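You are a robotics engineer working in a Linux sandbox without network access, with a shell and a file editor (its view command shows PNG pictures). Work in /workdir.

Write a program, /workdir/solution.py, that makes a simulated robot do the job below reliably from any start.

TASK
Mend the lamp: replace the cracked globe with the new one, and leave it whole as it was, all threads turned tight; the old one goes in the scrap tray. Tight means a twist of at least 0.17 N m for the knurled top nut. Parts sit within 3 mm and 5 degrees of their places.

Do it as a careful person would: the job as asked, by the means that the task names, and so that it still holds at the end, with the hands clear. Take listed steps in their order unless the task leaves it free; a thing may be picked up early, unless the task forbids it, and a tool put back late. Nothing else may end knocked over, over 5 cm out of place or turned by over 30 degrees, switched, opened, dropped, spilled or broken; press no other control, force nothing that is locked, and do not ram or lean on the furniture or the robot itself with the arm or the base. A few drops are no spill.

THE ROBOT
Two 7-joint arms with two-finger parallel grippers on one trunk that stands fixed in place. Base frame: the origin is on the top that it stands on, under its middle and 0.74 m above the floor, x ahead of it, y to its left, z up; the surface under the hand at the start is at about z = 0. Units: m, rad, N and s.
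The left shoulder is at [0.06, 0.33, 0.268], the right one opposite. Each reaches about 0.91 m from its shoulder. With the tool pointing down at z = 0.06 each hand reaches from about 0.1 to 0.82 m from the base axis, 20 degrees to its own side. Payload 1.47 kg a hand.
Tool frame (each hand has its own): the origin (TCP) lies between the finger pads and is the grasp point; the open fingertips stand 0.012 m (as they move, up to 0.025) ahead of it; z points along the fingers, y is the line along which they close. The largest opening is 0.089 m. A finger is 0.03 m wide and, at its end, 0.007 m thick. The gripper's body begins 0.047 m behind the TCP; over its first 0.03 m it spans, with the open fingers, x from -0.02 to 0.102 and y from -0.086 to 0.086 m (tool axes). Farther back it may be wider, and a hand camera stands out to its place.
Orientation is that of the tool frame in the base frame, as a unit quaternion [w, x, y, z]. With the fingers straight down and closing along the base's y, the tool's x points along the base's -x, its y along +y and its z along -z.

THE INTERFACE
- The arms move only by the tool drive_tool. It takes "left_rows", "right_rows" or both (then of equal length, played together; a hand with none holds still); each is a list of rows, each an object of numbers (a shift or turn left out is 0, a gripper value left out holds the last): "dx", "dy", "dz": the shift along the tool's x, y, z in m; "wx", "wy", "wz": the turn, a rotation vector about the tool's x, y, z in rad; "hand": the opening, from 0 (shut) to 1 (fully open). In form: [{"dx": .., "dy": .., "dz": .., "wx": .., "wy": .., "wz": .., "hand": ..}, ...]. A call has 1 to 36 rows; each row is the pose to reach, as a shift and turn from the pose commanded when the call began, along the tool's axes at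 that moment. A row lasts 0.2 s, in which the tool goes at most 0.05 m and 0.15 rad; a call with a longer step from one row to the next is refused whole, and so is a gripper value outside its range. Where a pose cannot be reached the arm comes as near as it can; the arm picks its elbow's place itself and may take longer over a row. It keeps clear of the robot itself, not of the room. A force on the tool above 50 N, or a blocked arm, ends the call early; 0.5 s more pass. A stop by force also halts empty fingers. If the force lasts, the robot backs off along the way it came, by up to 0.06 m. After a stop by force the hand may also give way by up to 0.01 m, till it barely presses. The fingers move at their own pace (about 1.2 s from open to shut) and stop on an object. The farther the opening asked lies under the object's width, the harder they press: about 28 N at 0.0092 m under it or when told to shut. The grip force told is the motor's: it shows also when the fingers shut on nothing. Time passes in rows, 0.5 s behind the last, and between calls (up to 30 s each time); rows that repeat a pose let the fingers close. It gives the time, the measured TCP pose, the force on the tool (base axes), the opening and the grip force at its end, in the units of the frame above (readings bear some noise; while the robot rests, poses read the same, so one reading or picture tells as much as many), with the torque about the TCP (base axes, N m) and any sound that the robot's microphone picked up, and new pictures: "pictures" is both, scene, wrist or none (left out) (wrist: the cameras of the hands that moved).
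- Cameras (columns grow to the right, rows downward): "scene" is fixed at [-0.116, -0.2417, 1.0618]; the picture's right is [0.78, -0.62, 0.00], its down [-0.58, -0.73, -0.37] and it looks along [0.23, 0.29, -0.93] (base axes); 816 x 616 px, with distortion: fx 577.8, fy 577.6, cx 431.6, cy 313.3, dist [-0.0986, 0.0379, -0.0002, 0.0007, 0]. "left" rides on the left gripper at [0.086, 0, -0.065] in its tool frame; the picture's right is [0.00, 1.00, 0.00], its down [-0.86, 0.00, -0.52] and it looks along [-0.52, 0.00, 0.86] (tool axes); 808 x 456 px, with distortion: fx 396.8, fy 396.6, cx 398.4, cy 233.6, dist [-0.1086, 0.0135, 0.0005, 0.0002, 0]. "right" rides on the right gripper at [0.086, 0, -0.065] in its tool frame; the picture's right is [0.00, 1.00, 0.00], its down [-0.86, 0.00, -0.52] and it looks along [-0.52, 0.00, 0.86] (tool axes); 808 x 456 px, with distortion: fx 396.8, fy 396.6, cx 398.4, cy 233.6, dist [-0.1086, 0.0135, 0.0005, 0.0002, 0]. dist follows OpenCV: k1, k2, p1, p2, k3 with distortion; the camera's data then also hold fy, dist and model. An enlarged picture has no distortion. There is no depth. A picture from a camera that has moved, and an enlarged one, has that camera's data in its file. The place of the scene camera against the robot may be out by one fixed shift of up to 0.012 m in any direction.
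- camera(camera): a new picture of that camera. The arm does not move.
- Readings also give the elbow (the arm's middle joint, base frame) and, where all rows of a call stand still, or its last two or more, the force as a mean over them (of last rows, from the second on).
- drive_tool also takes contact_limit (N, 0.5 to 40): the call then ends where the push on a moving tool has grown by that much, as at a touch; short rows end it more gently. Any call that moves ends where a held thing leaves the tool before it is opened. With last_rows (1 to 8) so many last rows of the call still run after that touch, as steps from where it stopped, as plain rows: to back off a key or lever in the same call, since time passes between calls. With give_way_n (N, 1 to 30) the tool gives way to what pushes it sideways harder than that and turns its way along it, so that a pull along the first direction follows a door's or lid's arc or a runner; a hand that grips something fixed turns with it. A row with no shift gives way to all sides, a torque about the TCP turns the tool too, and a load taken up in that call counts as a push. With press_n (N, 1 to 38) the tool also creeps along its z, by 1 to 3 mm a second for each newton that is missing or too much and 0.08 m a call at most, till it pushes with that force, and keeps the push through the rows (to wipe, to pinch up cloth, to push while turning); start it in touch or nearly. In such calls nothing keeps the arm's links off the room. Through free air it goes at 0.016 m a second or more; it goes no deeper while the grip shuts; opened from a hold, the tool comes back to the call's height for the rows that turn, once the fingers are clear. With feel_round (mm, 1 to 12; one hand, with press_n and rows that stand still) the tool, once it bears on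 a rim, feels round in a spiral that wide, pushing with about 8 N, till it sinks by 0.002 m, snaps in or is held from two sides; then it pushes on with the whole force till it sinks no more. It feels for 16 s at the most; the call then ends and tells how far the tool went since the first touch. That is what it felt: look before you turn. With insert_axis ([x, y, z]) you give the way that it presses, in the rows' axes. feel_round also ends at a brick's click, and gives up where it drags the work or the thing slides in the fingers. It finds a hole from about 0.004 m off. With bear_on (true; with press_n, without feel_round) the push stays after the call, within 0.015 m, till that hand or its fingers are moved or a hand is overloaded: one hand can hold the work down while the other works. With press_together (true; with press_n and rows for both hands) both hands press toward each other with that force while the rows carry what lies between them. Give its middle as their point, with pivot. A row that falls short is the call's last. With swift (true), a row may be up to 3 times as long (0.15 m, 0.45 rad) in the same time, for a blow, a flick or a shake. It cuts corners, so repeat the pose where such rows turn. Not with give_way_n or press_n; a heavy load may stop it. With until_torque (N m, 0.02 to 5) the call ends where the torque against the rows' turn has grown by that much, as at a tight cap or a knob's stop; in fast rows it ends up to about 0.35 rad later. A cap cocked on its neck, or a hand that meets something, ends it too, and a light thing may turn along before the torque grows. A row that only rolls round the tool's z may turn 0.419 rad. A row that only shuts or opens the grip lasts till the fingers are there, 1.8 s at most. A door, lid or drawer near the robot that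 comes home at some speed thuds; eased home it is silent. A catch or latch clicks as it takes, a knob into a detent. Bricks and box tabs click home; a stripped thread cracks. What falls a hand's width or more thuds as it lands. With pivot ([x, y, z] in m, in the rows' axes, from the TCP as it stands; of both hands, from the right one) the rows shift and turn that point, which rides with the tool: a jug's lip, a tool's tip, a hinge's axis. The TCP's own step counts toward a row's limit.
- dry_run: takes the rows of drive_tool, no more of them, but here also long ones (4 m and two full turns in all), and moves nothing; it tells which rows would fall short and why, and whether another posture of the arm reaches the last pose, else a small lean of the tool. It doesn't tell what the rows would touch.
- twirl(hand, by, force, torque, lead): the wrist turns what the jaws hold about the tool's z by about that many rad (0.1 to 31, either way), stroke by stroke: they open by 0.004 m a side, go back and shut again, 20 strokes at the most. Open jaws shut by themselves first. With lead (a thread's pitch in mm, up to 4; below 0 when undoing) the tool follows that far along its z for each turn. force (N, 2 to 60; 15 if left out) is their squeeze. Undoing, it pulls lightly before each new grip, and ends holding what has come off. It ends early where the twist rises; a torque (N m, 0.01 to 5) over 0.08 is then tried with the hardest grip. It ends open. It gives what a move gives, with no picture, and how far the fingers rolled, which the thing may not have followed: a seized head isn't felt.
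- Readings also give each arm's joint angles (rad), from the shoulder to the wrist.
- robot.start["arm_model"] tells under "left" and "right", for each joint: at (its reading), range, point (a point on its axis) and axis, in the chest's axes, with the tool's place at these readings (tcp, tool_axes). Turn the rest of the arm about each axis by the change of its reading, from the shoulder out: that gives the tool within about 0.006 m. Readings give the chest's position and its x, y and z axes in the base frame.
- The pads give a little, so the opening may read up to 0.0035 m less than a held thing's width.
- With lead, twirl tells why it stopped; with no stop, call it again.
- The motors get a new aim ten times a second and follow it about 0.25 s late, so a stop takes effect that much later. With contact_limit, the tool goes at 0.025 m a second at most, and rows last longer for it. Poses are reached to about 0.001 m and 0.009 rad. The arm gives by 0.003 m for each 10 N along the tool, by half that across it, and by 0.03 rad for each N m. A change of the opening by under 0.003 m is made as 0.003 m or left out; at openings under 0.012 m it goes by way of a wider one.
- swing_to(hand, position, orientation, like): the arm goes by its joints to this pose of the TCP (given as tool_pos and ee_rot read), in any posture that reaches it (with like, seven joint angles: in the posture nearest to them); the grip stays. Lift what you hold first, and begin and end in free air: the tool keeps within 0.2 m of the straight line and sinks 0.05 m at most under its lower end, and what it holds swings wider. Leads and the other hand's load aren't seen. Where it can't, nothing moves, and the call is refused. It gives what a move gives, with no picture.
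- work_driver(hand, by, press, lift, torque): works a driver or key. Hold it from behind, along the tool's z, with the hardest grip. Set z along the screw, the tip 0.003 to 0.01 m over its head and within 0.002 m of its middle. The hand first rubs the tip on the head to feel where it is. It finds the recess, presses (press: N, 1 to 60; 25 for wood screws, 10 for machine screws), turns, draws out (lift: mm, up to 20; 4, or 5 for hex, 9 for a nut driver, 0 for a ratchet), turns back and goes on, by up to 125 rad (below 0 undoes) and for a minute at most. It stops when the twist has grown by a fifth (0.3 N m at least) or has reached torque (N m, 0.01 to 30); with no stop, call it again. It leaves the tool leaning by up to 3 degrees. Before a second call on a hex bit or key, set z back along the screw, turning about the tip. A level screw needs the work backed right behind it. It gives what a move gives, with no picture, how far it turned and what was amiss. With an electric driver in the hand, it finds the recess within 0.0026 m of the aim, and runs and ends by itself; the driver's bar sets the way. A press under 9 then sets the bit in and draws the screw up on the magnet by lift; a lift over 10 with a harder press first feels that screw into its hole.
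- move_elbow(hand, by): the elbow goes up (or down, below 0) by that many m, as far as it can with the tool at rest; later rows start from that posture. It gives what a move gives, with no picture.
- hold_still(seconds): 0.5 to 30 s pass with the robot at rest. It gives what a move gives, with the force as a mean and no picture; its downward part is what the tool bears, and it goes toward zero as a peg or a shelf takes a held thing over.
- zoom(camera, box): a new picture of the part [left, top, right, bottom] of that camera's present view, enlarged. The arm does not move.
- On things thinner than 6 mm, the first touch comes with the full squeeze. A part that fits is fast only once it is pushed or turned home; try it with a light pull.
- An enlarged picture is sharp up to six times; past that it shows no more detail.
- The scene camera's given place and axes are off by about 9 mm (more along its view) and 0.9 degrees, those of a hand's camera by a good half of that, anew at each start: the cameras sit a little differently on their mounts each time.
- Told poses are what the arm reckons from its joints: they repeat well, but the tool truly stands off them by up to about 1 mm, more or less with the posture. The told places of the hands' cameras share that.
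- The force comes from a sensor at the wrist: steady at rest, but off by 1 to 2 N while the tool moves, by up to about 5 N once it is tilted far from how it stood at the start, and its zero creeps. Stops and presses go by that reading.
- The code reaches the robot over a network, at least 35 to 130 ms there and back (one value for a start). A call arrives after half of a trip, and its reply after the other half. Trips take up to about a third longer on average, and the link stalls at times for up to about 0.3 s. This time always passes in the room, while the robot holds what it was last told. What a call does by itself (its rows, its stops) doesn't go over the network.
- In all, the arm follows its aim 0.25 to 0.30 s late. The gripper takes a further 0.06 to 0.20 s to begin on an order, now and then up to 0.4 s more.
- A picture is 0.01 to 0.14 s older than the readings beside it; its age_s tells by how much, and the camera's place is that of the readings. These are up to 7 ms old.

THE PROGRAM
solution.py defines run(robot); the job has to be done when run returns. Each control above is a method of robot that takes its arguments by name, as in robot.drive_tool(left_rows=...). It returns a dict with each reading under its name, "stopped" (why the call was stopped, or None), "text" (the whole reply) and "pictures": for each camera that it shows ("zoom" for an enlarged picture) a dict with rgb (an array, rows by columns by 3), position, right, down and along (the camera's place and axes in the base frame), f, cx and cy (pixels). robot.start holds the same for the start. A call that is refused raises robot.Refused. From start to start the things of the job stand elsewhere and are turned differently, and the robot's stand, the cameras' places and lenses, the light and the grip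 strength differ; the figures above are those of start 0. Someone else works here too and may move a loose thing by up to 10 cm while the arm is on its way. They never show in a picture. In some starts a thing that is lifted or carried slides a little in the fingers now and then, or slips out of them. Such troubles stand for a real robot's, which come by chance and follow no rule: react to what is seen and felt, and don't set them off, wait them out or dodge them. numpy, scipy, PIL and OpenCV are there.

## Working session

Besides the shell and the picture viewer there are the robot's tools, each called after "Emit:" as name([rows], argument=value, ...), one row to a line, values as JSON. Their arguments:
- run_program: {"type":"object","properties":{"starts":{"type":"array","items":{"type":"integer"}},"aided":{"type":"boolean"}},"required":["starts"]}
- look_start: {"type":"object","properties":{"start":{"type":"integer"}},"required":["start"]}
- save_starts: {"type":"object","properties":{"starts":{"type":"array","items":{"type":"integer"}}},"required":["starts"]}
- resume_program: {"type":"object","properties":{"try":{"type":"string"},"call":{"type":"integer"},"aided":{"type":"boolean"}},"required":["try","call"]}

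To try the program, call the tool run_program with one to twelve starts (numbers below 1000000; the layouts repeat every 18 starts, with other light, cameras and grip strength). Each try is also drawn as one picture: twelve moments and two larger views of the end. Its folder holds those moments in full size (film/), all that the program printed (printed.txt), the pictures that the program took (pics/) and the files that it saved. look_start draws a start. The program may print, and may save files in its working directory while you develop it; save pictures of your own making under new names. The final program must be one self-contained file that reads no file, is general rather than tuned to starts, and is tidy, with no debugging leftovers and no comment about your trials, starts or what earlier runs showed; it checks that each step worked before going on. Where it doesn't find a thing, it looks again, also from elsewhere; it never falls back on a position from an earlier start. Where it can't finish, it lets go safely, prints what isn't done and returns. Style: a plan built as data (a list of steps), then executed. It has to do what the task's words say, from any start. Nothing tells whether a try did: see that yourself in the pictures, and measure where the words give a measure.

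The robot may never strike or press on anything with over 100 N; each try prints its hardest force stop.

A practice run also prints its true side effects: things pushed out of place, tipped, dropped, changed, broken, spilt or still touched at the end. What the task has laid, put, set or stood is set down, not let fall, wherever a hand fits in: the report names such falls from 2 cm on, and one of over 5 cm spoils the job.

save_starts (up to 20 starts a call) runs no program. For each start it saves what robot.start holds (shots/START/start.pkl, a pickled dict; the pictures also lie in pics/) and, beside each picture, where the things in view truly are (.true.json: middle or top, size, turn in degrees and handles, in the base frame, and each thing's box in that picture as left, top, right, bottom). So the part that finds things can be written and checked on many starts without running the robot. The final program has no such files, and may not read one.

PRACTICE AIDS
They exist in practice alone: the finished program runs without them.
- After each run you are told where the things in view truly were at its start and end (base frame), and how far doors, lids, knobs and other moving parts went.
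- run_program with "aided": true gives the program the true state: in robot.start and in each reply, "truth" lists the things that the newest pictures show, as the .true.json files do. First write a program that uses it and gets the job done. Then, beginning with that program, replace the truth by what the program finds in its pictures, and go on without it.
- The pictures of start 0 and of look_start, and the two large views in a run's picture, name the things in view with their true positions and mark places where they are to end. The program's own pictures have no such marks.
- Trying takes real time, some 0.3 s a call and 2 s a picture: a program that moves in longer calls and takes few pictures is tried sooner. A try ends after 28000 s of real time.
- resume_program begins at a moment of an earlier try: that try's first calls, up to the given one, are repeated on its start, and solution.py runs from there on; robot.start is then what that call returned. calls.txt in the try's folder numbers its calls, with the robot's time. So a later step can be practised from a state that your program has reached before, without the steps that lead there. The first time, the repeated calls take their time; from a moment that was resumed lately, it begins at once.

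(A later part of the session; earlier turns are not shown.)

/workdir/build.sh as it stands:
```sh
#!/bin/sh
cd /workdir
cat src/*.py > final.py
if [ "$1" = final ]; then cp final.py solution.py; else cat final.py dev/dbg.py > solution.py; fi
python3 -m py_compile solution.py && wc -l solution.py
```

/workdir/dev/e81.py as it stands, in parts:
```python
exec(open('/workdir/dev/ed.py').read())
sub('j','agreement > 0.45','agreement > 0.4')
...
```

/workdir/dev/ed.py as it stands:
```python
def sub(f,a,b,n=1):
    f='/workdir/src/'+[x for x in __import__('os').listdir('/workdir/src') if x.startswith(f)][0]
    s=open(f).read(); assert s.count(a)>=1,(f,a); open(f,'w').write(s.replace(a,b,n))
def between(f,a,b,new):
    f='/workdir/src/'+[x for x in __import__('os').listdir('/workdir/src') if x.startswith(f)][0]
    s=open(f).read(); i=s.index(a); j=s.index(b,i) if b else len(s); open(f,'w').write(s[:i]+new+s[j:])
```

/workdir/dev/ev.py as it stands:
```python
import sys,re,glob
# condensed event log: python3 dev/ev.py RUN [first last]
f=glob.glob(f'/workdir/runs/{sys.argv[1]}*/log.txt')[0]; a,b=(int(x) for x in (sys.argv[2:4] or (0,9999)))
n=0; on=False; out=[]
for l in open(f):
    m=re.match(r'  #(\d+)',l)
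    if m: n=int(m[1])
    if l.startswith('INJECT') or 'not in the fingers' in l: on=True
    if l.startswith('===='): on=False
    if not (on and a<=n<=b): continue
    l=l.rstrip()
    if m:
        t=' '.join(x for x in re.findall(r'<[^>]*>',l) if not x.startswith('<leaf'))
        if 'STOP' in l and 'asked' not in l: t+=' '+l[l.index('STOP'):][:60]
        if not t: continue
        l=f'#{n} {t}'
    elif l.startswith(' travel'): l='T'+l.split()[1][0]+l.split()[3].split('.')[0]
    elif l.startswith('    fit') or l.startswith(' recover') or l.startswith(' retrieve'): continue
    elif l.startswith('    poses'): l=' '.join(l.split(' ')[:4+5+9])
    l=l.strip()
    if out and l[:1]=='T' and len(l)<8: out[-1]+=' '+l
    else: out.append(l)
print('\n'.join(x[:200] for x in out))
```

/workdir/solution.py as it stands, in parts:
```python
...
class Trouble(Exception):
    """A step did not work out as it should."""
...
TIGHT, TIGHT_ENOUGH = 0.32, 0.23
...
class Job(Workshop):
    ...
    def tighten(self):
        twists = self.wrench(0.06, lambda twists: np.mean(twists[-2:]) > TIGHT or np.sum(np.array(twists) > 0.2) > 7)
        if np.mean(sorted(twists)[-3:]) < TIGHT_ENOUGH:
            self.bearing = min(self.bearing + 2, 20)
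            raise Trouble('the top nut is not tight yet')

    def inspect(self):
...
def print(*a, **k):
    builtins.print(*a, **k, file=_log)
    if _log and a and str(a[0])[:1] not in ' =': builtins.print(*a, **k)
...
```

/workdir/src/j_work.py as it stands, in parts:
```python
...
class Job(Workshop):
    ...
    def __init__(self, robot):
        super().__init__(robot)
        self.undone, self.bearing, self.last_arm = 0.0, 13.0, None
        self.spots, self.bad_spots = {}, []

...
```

```bash
cd /workdir && ls runs/057_start289/*.pkl | grep state; python3 dev/ev.py 057_start289 | head -70; grep -n "#26[0-9] \|#27[0-9] \|#28[0-9] " runs/057_start289/log.txt | cut -c1-220 | head -50
```

```text
runs/057_start289/state_1_call9.pkl
runs/057_start289/state_2_call44.pkl
runs/057_start289/state_3_call157.pkl
runs/057_start289/state_4_call183.pkl
runs/057_start289/state_5_call198.pkl
runs/057_start289/state_6_call215.pkl
runs/057_start289/state_7_call231.pkl
runs/057_start289/state_8_call246.pkl
runs/057_start289/state_9_call261.pkl
set the cowl aside: the cowl is not in the fingers Tr0
take right cost 0.1 cowl Tr0
#175 <cowl [439 -198 236] y159 t0>
#176 <cowl [439 -198 323] y159 t0>
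set_aside Tr7
#177 <cowl [575 -135 323] y57 t0>
#179 <cowl [575 -134 98] y57 t0>
#180 <cowl [575 -134 13] y57 t0>
#181 <cowl [575 -134 7] y57 t0>
start the top nut on its thread: the top nut is not in the fingers
#435 <new [462 -18 139] y64 t40> <shade [472 8 173] y3 t40> <cowl [478 26 195] y-25 t40> <nut [482 36 211] y103 t40> <tank [457 -32 123] y86 t40> STOP stopped (right hand): the held thing left the too
Traceback (most recent call last):
File "solution.py", line 1945, in attempt
step(job, *arguments)
~~~~^^^^^^^^^^^^^^^^^
File "solution.py", line 2060, in g
return step(job, *a)
File "solution.py", line 1363, in carry
self.travel(station)
~~~~~~~~~~~^^^^^^^^^
File "solution.py", line 2036, in g
return f(self, *a, **k)
File "solution.py", line 1217, in travel
arm.swing(posture)
~~~~~~~~~^^^^^^^^^
File "<string>", line 31, in _iswing
File "solution.py", line 981, in swing
self.call('swing_to', hand=self.side, position=places[last].tolist(), orientation=quaternion.tolist(),
~~~~~~~~~^^^^^^^^^^^^^^^^^^^^^^^^^^^^^^^^^^^^^^^^^^^^^^^^^^^^^^^^^^^^^^^^^^^^^^^^^^^^^^^^^^^^^^^^^^^^^
like=line[last].tolist())
^^^^^^^^^^^^^^^^^^^^^^^^^
File "solution.py", line 1996, in _dcall
try: return _call(self, control, way, **kw)
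~~~~~^^^^^^^^^^^^^^^^^^^^^^^^^^
File "solution.py", line 906, in call
raise Slipped(f'the {self.gripped} is not in the fingers')
<run_path>.Slipped: the top nut is not in the fingers

During handling of the above exception, another exception occurred:

Traceback (most recent call last):
File "solution.py", line 2077, in run
_run(proxy)
~~~~^^^^^^^
File "solution.py", line 1956, in run
if not attempt(job, *entry):
~~~~~~~^^^^^^^^^^^^^
File "solution.py", line 1949, in attempt
job.recover()
~~~~~~~~~~~^^
File "solution.py", line 2036, in g
return f(self, *a, **k)
File "solution.py", line 1908, in recover
arm.set_jaws(max(PARTS[name].opening, min(arm.width + 0.01, FULL_OPENING)))
~~~~~~~~~~~~^^^^^^^^^^^^^^^^^^^^^^^^^^^^^^^^^^^^^^^^^^^^^^^^^^^^^^^^^^^^^^^
File "solution.py", line 960, in set_jaws
self.play(np.zeros((1, 6)))
~~~~~~~~~^^^^^^^^^^^^^^^^^^
File "solution.py", line 917, in play
return self.call('drive_tool', unit(shift) if shift.any() else UP, **{f'{self.side}_rows': rows}, **options)
~~~~~~~~~^^^^^^^^^^^^^^^^^^^^^^^^^^^^^^^^^^^^^^^^^^^^^^^^^^^^^^^^^^^^^^^^^^^^^^^^^^^^^^^^^^^^^^^^^^^^
File "solution.py", line 1996, in _dcall
try: return _call(self, control, way, **kw)
~~~~~^^^^^^^^^^^^^^^^^^^^^^^^^^
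File "solution.py", line 894, in call
reply = getattr(self.robot, control)(**arguments)
File "solution.py", line 1989, in f
_S['n'] += 1; _S['t'] = rep.get('time', _S['t']); _S['last'] = s.truth(rep)
~~~~~~~^^^^^
File "solution.py", line 1980, in truth
366:  #260 t506 r rows1 wz0.00  p[439.7 -198.6 224.4] e[-0.2 -0.0 -0.1] r[2 1 0] w73.9/0 F[0.0 -0.9 0.4] T0.00 q[0.74 -0.24 -0.38 2.28 -0.10 1.08 2.39]
367:  #261 t508 r rows3 wz-0.00  p[440.3 -198.8 340.1] e[0.4 -0.2 0.1] r[1 -2 0] w73.9/0 F[0.2 -0.8 0.6] T0.00 q[0.71 -0.28 -0.33 1.99 -0.09 1.42 2.38]
371:  #262 t513 r swing  p[514.8 -389.2 340.0] e[-0.3 0.9 0.0] r[2 1 3] w73.9/0 F[0.0 -0.9 0.5] T0.00 q[0.46 -0.08 -0.56 1.80 -0.04 1.42 2.28] like[0.56 -0.09 -0.66 1.79 -0.05 1.42 2.29]
372:  #263 camera {'camera': 'right'}
374:  #264 t515 r rows8 wz-0.00  p[515.6 -389.7 58.8] e[0.1 0.5 0.0] r[2 1 3] w44.7/0 F[-0.2 -1.1 0.8] T0.01 q[0.44 0.29 -0.57 2.27 0.26 0.64 2.05]
375:  #265 camera {'camera': 'right'}
377:  #266 t518 r rows7 wz-0.00 {'contact': 5} p[515.9 -389.2 28.4] e[0.3 0.0 0.6] r[2 1 3] w44.7/0 F[0.0 -1.2 0.6] T0.00 q[0.40 0.37 -0.52 2.27 0.34 0.57 2.00]
378:  #267 t520 r rows1 wz0.00  p[516.1 -389.3 28.3] e[0.5 -0.1 0.5] r[2 1 3] w23.2/28 F[-0.5 -1.0 2.7] T0.00 q[0.40 0.37 -0.52 2.27 0.34 0.57 2.00]
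379:  #268 t522 r rows8 wz-0.00  p[514.9 -388.9 339.0] e[-0.7 0.3 -1.0] r[2 1 3] w23.2/28 F[0.2 -0.8 -0.3] T0.00 q[0.49 -0.08 -0.59 1.80 -0.04 1.42 2.28] <nut [515 -389 317] y156 t0>
381:  #269 t529 r swing  p[439.9 -198.9 340.1] e[-0.4 -0.3 0.1] r[1 3 -2] w23.2/28 F[0.1 -0.9 -0.1] T0.00 q[0.34 -0.26 -0.00 1.99 0.00 1.41 -0.51] <nut [440 -198 318] y-20 t0>
383:  #270 t530 r rows2 wz-0.00  p[432.1 -208.0 272.9] e[0.1 -0.1 0.6] r[2 1 -3] w23.2/28 F[-0.1 -0.9 -0.3] T0.01 q[0.33 -0.29 -0.01 2.21 0.00 1.22 -0.52] <nut [432 -208 251] y-20 t0>
384:  #271 camera {'camera': 'right'}
388:  #272 t531 r rows1 wz-0.00  p[440.3 -198.2 276.9] e[-0.3 -0.3 0.1] r[0 4 -3] w23.2/28 F[0.0 -0.8 -0.1] T0.00 q[0.33 -0.25 0.00 2.16 0.00 1.23 -0.51] <nut [440 -197 255] y-20 t0>
389:  #273 t532 r rows3 wz-0.00 {'contact': 5} p[440.9 -197.6 261.6] e[0.3 0.3 -0.2] r[3 3 -3] w23.2/28 F[0.0 -0.8 0.1] T0.01 q[0.33 -0.24 0.00 2.20 0.00 1.19 -0.51] <nut [441 -197 240] y-20 t0>
390:  #274 t534 r rows10 wz-0.00 {'contact': 3.5} p[440.7 -197.8 255.2] e[0.1 0.1 12.8] r[0 4 -3] w23.2/28 F[-1.0 -0.8 0.7] T0.00 q[0.33 -0.24 0.00 2.21 0.00 1.17 -0.51] STOP stopped in row 5 (right hand): the force on t
391:  #275 t536 r rows9 wz0.00 {'press_n': 6} p[440.3 -197.7 254.3] e[-0.3 0.2 -0.9] r[0 4 -0] w23.2/27 F[-3.5 -1.6 5.1] T0.00 q[0.33 -0.24 0.00 2.21 0.00 1.17 -0.51]
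392:  #276 t539 r rows8 wz1.57 {'press_n': 4, 'until_t': 0.08} p[441.3 -198.3 251.5] e[0.7 -0.4 0.3] r[-2 -6 0] w23.2/28 F[0.2 -3.2 5.3] T0.02 q[0.16 -0.24 0.16 2.22 0.04 1.15 1.03] <new [442 -198 134] y134 t0> <shade [4
393:  #277 t542 r rows13 wz0.00 {'contact': np.float64(9.65)} p[440.3 -197.7 260.9] e[-0.3 0.2 -2.6] r[-2 1 2] w23.2/28 F[-0.1 -0.8 -9.0] T0.00 q[0.16 -0.25 0.16 2.20 0.04 1.19 1.03] <new [441 -198 143] y134 t0> <shade [
394:  #278 t545 r rows13 wz-1.57  p[440.2 -197.6 260.4] e[-0.4 0.3 -3.1] r[-5 2 6] w23.2/28 F[0.0 -0.8 -8.9] T0.00 q[0.32 -0.24 0.02 2.20 0.00 1.19 -0.51] <tank [440 -198 121] y-124 t0>
395:  #279 t546 r rows1 wz-0.00  p[440.1 -197.9 266.8] e[-0.5 0.0 1.4] r[-4 5 4] w23.2/28 F[-1.2 -1.1 -9.8] T-0.01 q[0.32 -0.24 0.02 2.18 0.00 1.21 -0.51] <new [440 -198 149] y-137 t0> <shade [440 -197 194] y166 t0> <cow
396:  #280 camera {'camera': 'right'} <new [440 -198 151] y-137 t0> <shade [440 -197 196] y166 t0> <cowl [440 -197 224] y136 t0>
399:  #281 t547 r rows2 wz-0.00 {'contact': 5} p[440.0 -197.8 262.4] e[-0.6 -0.2 1.6] r[-5 2 4] w23.2/27 F[-0.3 -0.6 -8.7] T0.01 q[0.32 -0.24 0.02 2.19 0.00 1.19 -0.51] <new [440 -198 145] y-137 t0> <shade [440 -197 189]
400:  #282 t550 r rows10 wz-0.00 {'contact': 3.5} p[440.7 -197.9 251.8] e[0.1 -0.3 10.4] r[-5 2 4] w23.2/28 F[-0.3 -1.0 -7.5] T0.01 q[0.32 -0.24 0.02 2.22 0.00 1.16 -0.51] STOP stopped in row 8 (right hand): the force on
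401:  #283 t552 r rows8 wz1.57 {'press_n': 4, 'until_t': 0.08} p[440.6 -197.5 251.3] e[0.0 0.1 -0.5] r[-2 1 -3] w23.2/28 F[0.4 -0.5 -5.7] T0.03 q[0.15 -0.24 0.17 2.22 0.04 1.16 1.03] <tank [441 -197 112] y-134 t0>
402:  #284 t555 r rows11 wz0.00 {'contact': 7.0} p[440.4 -197.6 261.7] e[-0.2 -0.0 -1.6] r[-2 1 3] w23.2/28 F[-0.1 -0.7 -9.0] T0.01 q[0.15 -0.25 0.17 2.20 0.04 1.19 1.03] <new [440 -197 144] y-147 t0> <shade [441 -197 18
403:  #285 t558 r rows13 wz-1.57  p[440.2 -197.6 261.9] e[-0.4 -0.0 -1.4] r[-3 1 2] w23.2/28 F[-0.2 -0.6 -8.9] T0.00 q[0.31 -0.24 0.03 2.20 0.00 1.19 -0.51] <shade [439 -198 189] y-115 t0> <tank [440 -198 123] y-45 t0>
404:  #286 t559 r rows1 wz-0.00  p[439.9 -197.1 266.6] e[-0.7 0.5 -0.3] r[-3 3 0] w23.2/28 F[-0.4 -0.9 -9.0] T0.00 q[0.31 -0.24 0.03 2.18 0.00 1.21 -0.51] <new [439 -197 149] y-58 t0> <shade [439 -197 194] y-115 t0> <cow
405:  #287 camera {'camera': 'right'}
408:  #288 t560 r rows2 wz-0.00 {'contact': 5} p[441.9 -197.0 262.0] e[0.1 0.6 0.3] r[-3 1 0] w23.2/28 F[-0.3 -0.9 -8.9] T0.01 q[0.31 -0.24 0.03 2.19 0.00 1.19 -0.51] <new [441 -197 145] y-58 t0> <shade [441 -197 189] y-
409:  #289 t562 r rows10 wz-0.00 {'contact': 3.5} p[441.6 -197.4 251.7] e[-0.2 0.2 9.4] r[-3 3 0] w23.2/28 F[-0.2 -1.1 -7.3] T0.01 q[0.31 -0.23 0.03 2.21 0.00 1.16 -0.51] STOP stopped in row 8 (right hand): the force on 
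```

```bash
cd /workdir && sed -i 's/self\.bearing/self.downforce/g' src/j_work.py && ./build.sh final && awk 'length>120' solution.py | wc -l && grep -n "open(\|pickle\|truth\|DEV" solution.py
```

```text
1970 solution.py
0
```

Emit:
run_program(starts=[400,401,402,403,404,405,406,407], aided=false)

```text
start 400: the program ran to its end; ended at 683 s after 420 calls; force stops 0; side effects: none; picture: runs/058_start400/film.png
truly, at the start (base frame, m): new globe middle [0.287, 0.029, 0.04], turned 143.0 degrees; lamp shade middle [0.438, -0.198, 0.179], turned 135.0 degrees; vent cowl middle [0.438, -0.198, 0.207], turned 135.0 degrees; knurled top nut middle [0.438, -0.198, 0.224], turned 135.0 degrees; cracked globe middle [0.438, -0.198, 0.134], turned 135.0 degrees; scrap tray top [0.642, -0.438, 0.004], turned 106.0 degrees; lamp tank middle [0.438, -0.198, 0.112], turned 135.0 degrees
truly, at the end (base frame, m): lamp shade middle [0.44, -0.198, 0.178], turned 101.0 degrees; vent cowl middle [0.439, -0.199, 0.207], turned 78.0 degrees; knurled top nut middle [0.439, -0.199, 0.223], turned 4.0 degrees; cracked globe middle [0.643, -0.437, 0.044], turned 81.0 degrees; scrap tray top [0.642, -0.438, 0.004], turned 106.0 degrees; lamp tank middle [0.439, -0.199, 0.112], turned 125.0 degrees
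find the lamp, the scrap tray and the new globe: the right camera is set
The lamp is mended.

start 401: the program ran to its end; ended at 726 s after 427 calls; force stops 0; side effects: none; picture: runs/058_start401/film.png
truly, at the start (base frame, m): new globe middle [-0.003, -0.195, 0.04], turned -37.0 degrees; lamp shade middle [0.13, -0.15, 0.179], turned -90.0 degrees; vent cowl middle [0.13, -0.15, 0.207], turned -90.0 degrees; knurled top nut middle [0.13, -0.15, 0.224], turned -90.0 degrees; scrap tray top [0.242, 0.165, 0.004], turned -79.0 degrees; lamp leaflet middle [0.511, -0.009, 0.133], turned -89.0 degrees
truly, at the end (base frame, m): lamp shade middle [0.126, -0.145, 0.178], turned -87.0 degrees; vent cowl middle [0.126, -0.146, 0.207], turned -62.0 degrees; knurled top nut middle [0.127, -0.146, 0.223], turned 37.0 degrees; cracked globe middle [0.243, 0.167, 0.044], turned -16.0 degrees; scrap tray top [0.242, 0.165, 0.004], turned -79.0 degrees; lamp tank middle [0.126, -0.146, 0.112], turned -90.0 degrees
find the lamp, the scrap tray and the new globe: the left camera is set
The lamp is mended.

start 402: the program ran to its end; ended at 813 s after 457 calls; force stops 0; side effects: none; picture: runs/058_start402/film.png
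truly, at the start (base frame, m): new globe middle [0.258, -0.01, 0.04], turned 177.0 degrees; lamp shade middle [0.438, -0.198, 0.179], turned 135.0 degrees; vent cowl middle [0.438, -0.198, 0.207], turned 135.0 degrees; knurled top nut middle [0.438, -0.198, 0.224], turned 135.0 degrees; cracked globe middle [0.438, -0.198, 0.134], turned 135.0 degrees; scrap tray top [0.633, -0.312, 0.004], turned 119.0 degrees; lamp tank middle [0.438, -0.198, 0.112], turned 135.0 degrees; lamp leaflet middle [0.393, -0.564, 0.133], turned 137.0 degrees
truly, at the end (base frame, m): new globe middle [0.436, -0.194, 0.134], turned 162.0 degrees; lamp shade middle [0.436, -0.194, 0.178], turned 178.0 degrees; vent cowl middle [0.436, -0.194, 0.207], turned -79.0 degrees; knurled top nut middle [0.436, -0.194, 0.223], turned -5.0 degrees; cracked globe middle [0.631, -0.315, 0.044], turned 143.0 degrees; scrap tray top [0.633, -0.312, 0.004], turned 119.0 degrees; lamp tank middle [0.436, -0.194, 0.112], turned 141.0 degrees; scrap tray middle [0.633, -0.312, 0.02], turned 119.0 degrees; lamp leaflet middle [0.393, -0.564, 0.133], turned 137.0 degrees
find the lamp, the scrap tray and the new globe: the right camera is set
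start the top nut on its thread: the top nut is not in the fingers
The lamp is mended.

start 403: the program ran to its end; ended at 712 s after 418 calls; force stops 0; side effects: none; picture: runs/058_start403/film.png
truly, at the start (base frame, m): new globe middle [0.49, -0.061, 0.04], turned -92.0 degrees; lamp shade middle [0.438, -0.198, 0.179], turned 135.0 degrees; vent cowl middle [0.438, -0.198, 0.207], turned 135.0 degrees; knurled top nut middle [0.438, -0.198, 0.224], turned 135.0 degrees; cracked globe middle [0.438, -0.198, 0.134], turned 135.0 degrees; scrap tray top [0.543, -0.365, 0.004], turned 123.0 degrees; lamp leaflet middle [0.421, -0.597, 0.133], turned 130.0 degrees
truly, at the end (base frame, m): new globe middle [0.443, -0.197, 0.134], turned -111.0 degrees; lamp shade middle [0.443, -0.196, 0.178], turned 125.0 degrees; vent cowl middle [0.443, -0.196, 0.207], turned 107.0 degrees; knurled top nut middle [0.442, -0.197, 0.223], turned 124.0 degrees; cracked globe middle [0.542, -0.366, 0.044], turned 109.0 degrees; scrap tray top [0.543, -0.365, 0.004], turned 123.0 degrees; lamp tank middle [0.442, -0.197, 0.112], turned 127.0 degrees; scrap tray middle [0.543, -0.365, 0.02], turned 123.0 degrees
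find the lamp, the scrap tray and the new globe: the right camera is set
put the shade back: the shade stands elsewhere
The lamp is mended.

start 404: the program ran to its end; ended at 681 s after 416 calls; force stops 0; side effects: none; picture: runs/058_start404/film.png
truly, at the start (base frame, m): new globe middle [0.271, 0.008, 0.04], turned -117.0 degrees; lamp shade middle [0.438, -0.198, 0.179], turned 135.0 degrees; vent cowl middle [0.438, -0.198, 0.207], turned 135.0 degrees; knurled top nut middle [0.438, -0.198, 0.224], turned 135.0 degrees; cracked globe middle [0.438, -0.198, 0.134], turned 135.0 degrees; scrap tray top [0.618, -0.294, 0.004], turned 158.0 degrees
truly, at the end (base frame, m): new globe middle [0.438, -0.2, 0.134], turned -161.0 degrees; lamp shade middle [0.437, -0.2, 0.178], turned 116.0 degrees; vent cowl middle [0.438, -0.2, 0.207], turned -92.0 degrees; knurled top nut middle [0.438, -0.2, 0.223], turned 66.0 degrees; cracked globe middle [0.617, -0.295, 0.044], turned 150.0 degrees; scrap tray top [0.618, -0.294, 0.004], turned 158.0 degrees; lamp tank middle [0.438, -0.2, 0.112], turned 132.0 degrees; scrap tray middle [0.618, -0.294, 0.02], turned 158.0 degrees
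find the lamp, the scrap tray and the new globe: the right camera is set
The lamp is mended.

start 405: the program ran to its end; ended at 661 s after 419 calls; force stops 0; side effects: none; picture: runs/058_start405/film.png
truly, at the start (base frame, m): new globe middle [0.391, 0.502, 0.04], turned 16.0 degrees; lamp shade middle [0.42, 0.3, 0.179], turned 90.0 degrees; vent cowl middle [0.42, 0.3, 0.207], turned 90.0 degrees; knurled top nut middle [0.42, 0.3, 0.224], turned 90.0 degrees; cracked globe middle [0.42, 0.3, 0.134], turned 90.0 degrees; scrap tray top [0.47, 0.04, 0.004], turned 128.0 degrees; lamp leaflet middle [0.218, 0.022, 0.133], turned 96.0 degrees; lamp tank middle [0.42, 0.3, 0.112], turned 90.0 degrees; scrap tray middle [0.47, 0.04, 0.02], turned 128.0 degrees
truly, at the end (base frame, m): new globe middle [0.419, 0.298, 0.134], turned 9.0 degrees; lamp shade middle [0.419, 0.298, 0.178], turned 32.0 degrees; vent cowl middle [0.42, 0.298, 0.207], turned 99.0 degrees; knurled top nut middle [0.419, 0.298, 0.223], turned -59.0 degrees; cracked globe middle [0.472, 0.038, 0.044], turned 58.0 degrees; lamp tank middle [0.419, 0.298, 0.112], turned 86.0 degrees; scrap tray middle [0.47, 0.04, 0.02], turned 128.0 degrees; lamp leaflet middle [0.218, 0.022, 0.133], turned 96.0 degrees
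find the lamp, the scrap tray and the new globe: the left camera is set
The lamp is mended.

start 406: the program ran to its end; ended at 671 s after 425 calls; force stops 0; side effects: none; picture: runs/058_start406/film.png
truly, at the start (base frame, m): new globe middle [0.122, -0.193, 0.04], turned 177.0 degrees; lamp shade middle [0.13, -0.05, 0.179], turned -90.0 degrees; vent cowl middle [0.13, -0.05, 0.207], turned -90.0 degrees; knurled top nut middle [0.13, -0.05, 0.224], turned -90.0 degrees; cracked globe middle [0.13, -0.05, 0.134], turned -90.0 degrees; scrap tray top [0.182, 0.153, 0.004], turned -117.0 degrees
truly, at the end (base frame, m): new globe middle [0.13, -0.053, 0.134], turned -176.0 degrees; lamp shade middle [0.13, -0.053, 0.178], turned -90.0 degrees; vent cowl middle [0.13, -0.053, 0.207], turned -84.0 degrees; knurled top nut middle [0.131, -0.053, 0.223], turned -94.0 degrees; cracked globe middle [0.183, 0.15, 0.044], turned -85.0 degrees; lamp tank middle [0.131, -0.053, 0.112], turned -94.0 degrees; scrap tray middle [0.182, 0.153, 0.02], turned -117.0 degrees
find the lamp, the scrap tray and the new globe: the left camera is set
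The lamp is mended.

start 407: the program ran to its end; ended at 696 s after 414 calls; force stops 0; side effects: none; picture: runs/058_start407/film.png
truly, at the start (base frame, m): new globe middle [0.37, -0.006, 0.04], turned 31.0 degrees; lamp shade middle [0.438, -0.198, 0.179], turned 135.0 degrees; vent cowl middle [0.438, -0.198, 0.207], turned 135.0 degrees; knurled top nut middle [0.438, -0.198, 0.224], turned 135.0 degrees; cracked globe middle [0.438, -0.198, 0.134], turned 135.0 degrees; scrap tray top [0.589, -0.302, 0.004], turned 159.0 degrees; lamp tank middle [0.438, -0.198, 0.112], turned 135.0 degrees; lamp leaflet middle [0.481, -0.566, 0.133], turned 118.0 degrees
truly, at the end (base frame, m): new globe middle [0.437, -0.196, 0.134], turned -7.0 degrees; lamp shade middle [0.437, -0.196, 0.178], turned 113.0 degrees; vent cowl middle [0.436, -0.197, 0.207], turned 137.0 degrees; knurled top nut middle [0.436, -0.196, 0.223], turned 123.0 degrees; cracked globe middle [0.59, -0.302, 0.044], turned 149.0 degrees; scrap tray top [0.589, -0.302, 0.004], turned 159.0 degrees; lamp tank middle [0.436, -0.196, 0.112], turned 137.0 degrees; scrap tray middle [0.589, -0.302, 0.02], turned 159.0 degrees
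find the lamp, the scrap tray and the new globe: the right camera is set
The lamp is mended.
```

View /workdir/runs/058_start400/film.png

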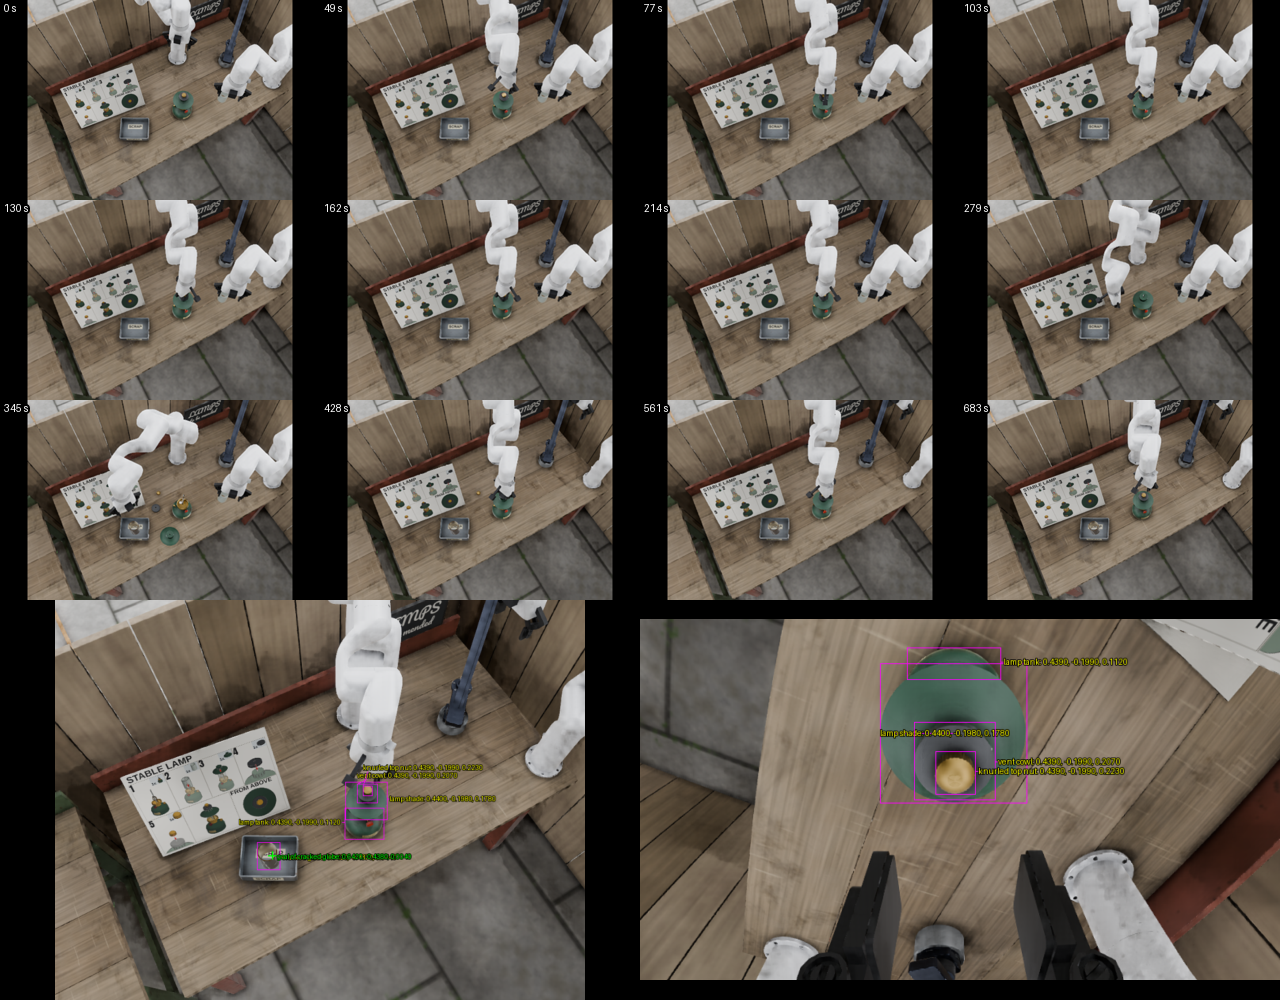

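View /workdir/runs/058_start401/film.png

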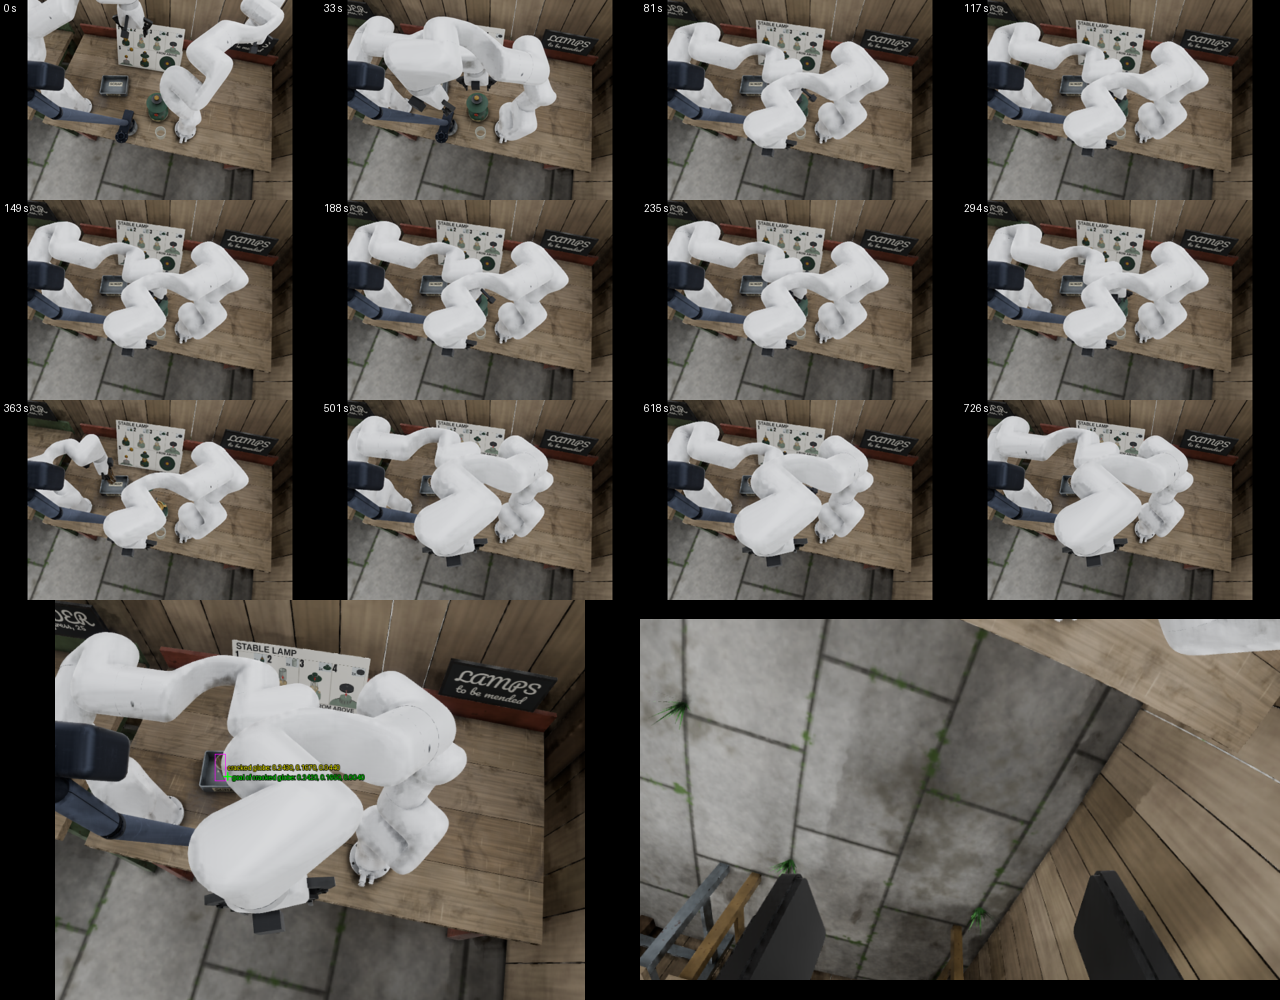

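```bash
cd /workdir; ls runs/058_start402 runs/058_start402/film; head -5 runs/058_start402/calls.txt | cut -c1-400; tail -32 runs/058_start402/calls.txt | cut -c1-300
```

```text
runs/058_start402:
calls.txt
film
film.png
pics
printed.txt
solution.py

runs/058_start402/film:
00_0s.png
01_40s.png
02_74s.png
03_97s.png
04_136s.png
05_171s.png
06_265s.png
07_332s.png
08_466s.png
09_577s.png
10_749s.png
11_813s.png
1 13.8 s swing_to
2 13.9 s camera
3 18.8 s drive_tool
4 19.0 s camera
5 21.7 s drive_tool
426 783.9 s drive_tool
427 785.2 s drive_tool
428 786.5 s drive_tool
429 787.4 s drive_tool
430 788.2 s drive_tool
431 789.7 s drive_tool
432 790.6 s drive_tool
433 791.5 s drive_tool
434 792.4 s drive_tool
435 793.3 s drive_tool
436 794.2 s drive_tool
437 795.0 s drive_tool
438 796.0 s drive_tool
439 796.9 s drive_tool
440 797.8 s drive_tool
441 798.6 s drive_tool
442 799.5 s drive_tool
443 800.4 s drive_tool
444 801.3 s drive_tool
445 802.2 s drive_tool
446 803.0 s drive_tool
447 803.9 s drive_tool
448 804.8 s drive_tool
449 805.7 s drive_tool
450 806.6 s drive_tool
451 807.5 s drive_tool
452 808.4 s drive_tool
453 809.3 s drive_tool
454 810.2 s drive_tool
455 811.6 s drive_tool
456 812.9 s drive_tool
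457 813.0 s camera
```

```bash
cd /workdir && ls runs/058_start401/pics | grep png | tr '\n' ' '; cat > dev/proof.py <<'EOF'
import sys,glob,cv2,numpy as np
rows=[]
for run in sys.argv[2:]:
    fs=sorted(glob.glob(f'/workdir/runs/{run}*/pics/*.png'))
    fs=[f for f in fs if 'scene' not in f][-int(sys.argv[1]):]
    ims=[]
    for f in fs:
        im=cv2.resize(cv2.imread(f),(808,456))[40:400,180:630]; im=cv2.resize(im,(200,160),interpolation=cv2.INTER_AREA)
        cv2.putText(im,run[-3:]+' '+f.split('/')[-1][:3],(3,14),0,.45,(255,255,255),1); ims.append(im)
    half=(len(ims)+1)//2
    rows+= [np.hstack(ims[:half]),np.hstack(ims[half:])]
cv2.imwrite('/workdir/dev/m.png',np.vstack(rows))
EOF
python3 dev/proof.py 18 058_start400 058_start401 058_start402
```

```text
000_left.png 000_right.png 000_scene.png 007_left.png 009_left.png 012_left.png 013_scene.png 021_left.png 023_left.png 063_left.png 065_left.png 184_left.png 192_left.png 194_left.png 201_left.png 209_left.png 211_left.png 218_left.png 226_left.png 228_left.png 234_left.png 241_left.png 248_left.png 250_left.png 260_left.png 267_left.png 270_left.png 276_left.png 284_left.png 286_left.png 292_left.png 300_left.png 302_left.png 309_left.png 320_left.png 322_left.png 430_left.png 432_left.png 473_left.png 
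```

View /workdir/dev/m.png

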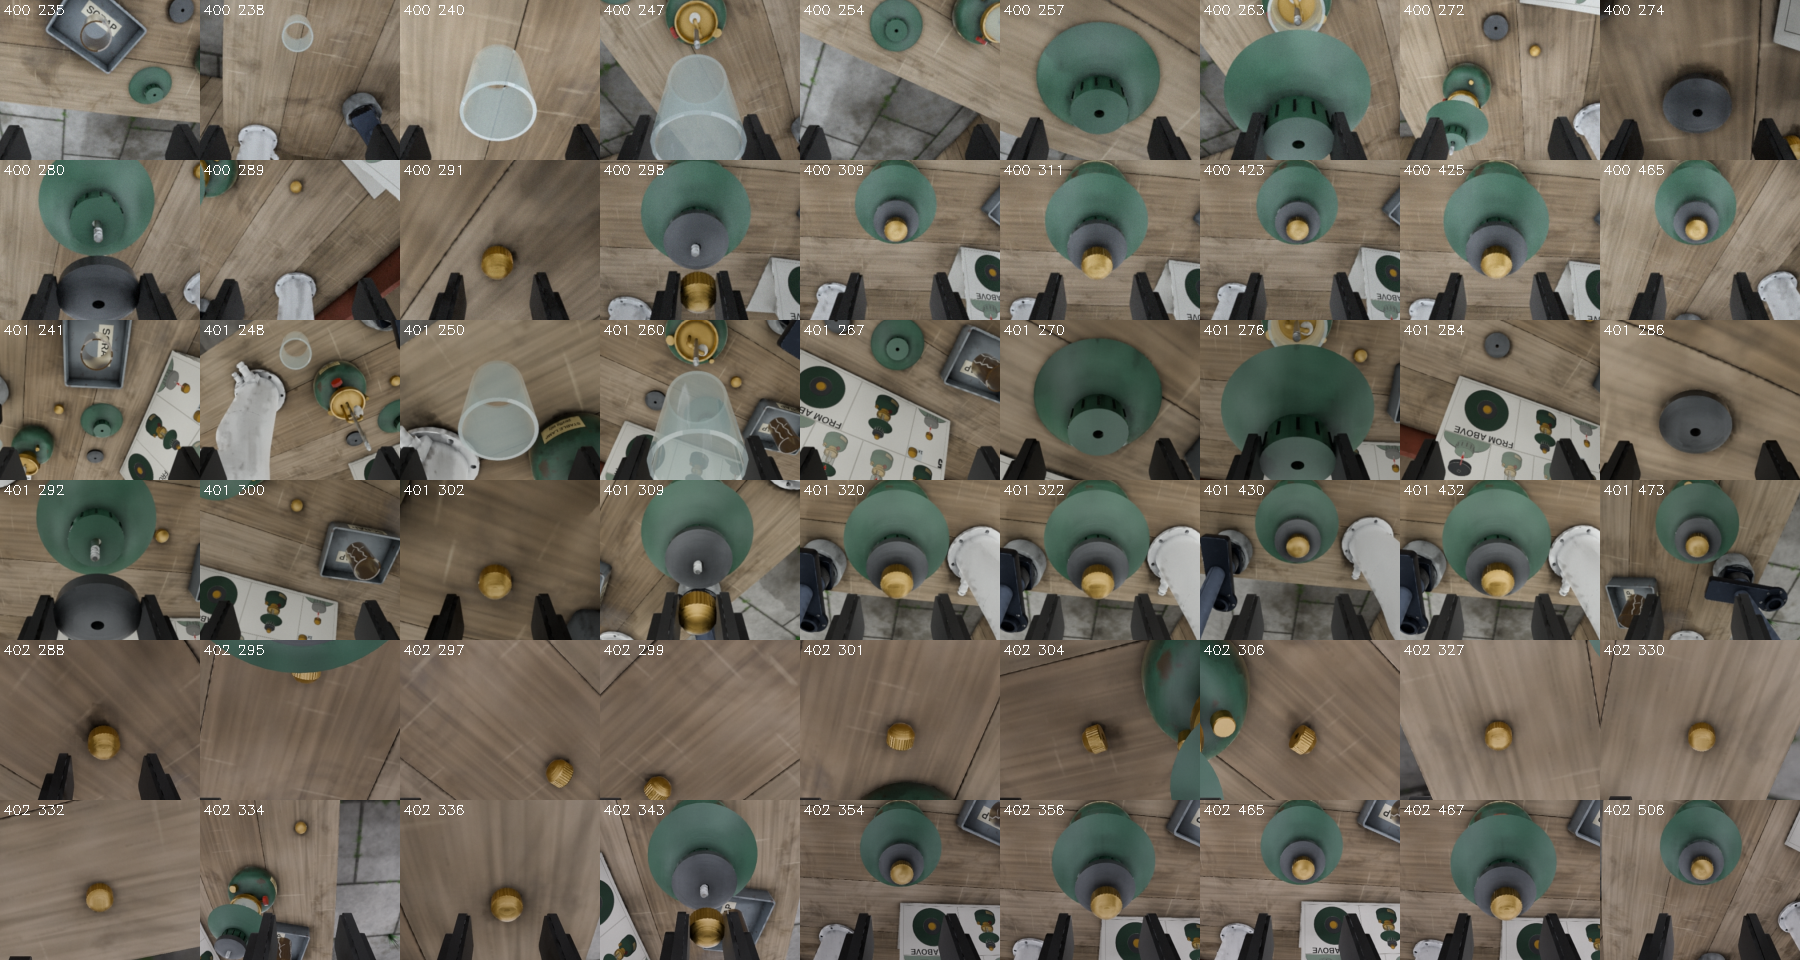

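```bash
cd /workdir && python3 - <<'EOF'
exec(open('dev/ed.py').read())
sub('j',"""        if np.mean(sorted(twists)[-3:]) < TIGHT_ENOUGH:
            self.downforce = min(self.downforce + 2, 20)
            raise Trouble('the top nut is not tight yet')
""","""        twist = np.mean(sorted(twists)[-3:])
        if twist < TIGHT_ENOUGH:
            self.downforce = min(self.downforce + 2, 20)
            raise Trouble('the top nut is not tight yet')
        print(f'The top nut took a twist of {twist:.2f} N m.')
""")
EOF
./build.sh final && awk 'length>120' solution.py | wc -l
```

```text
1972 solution.py
0
```

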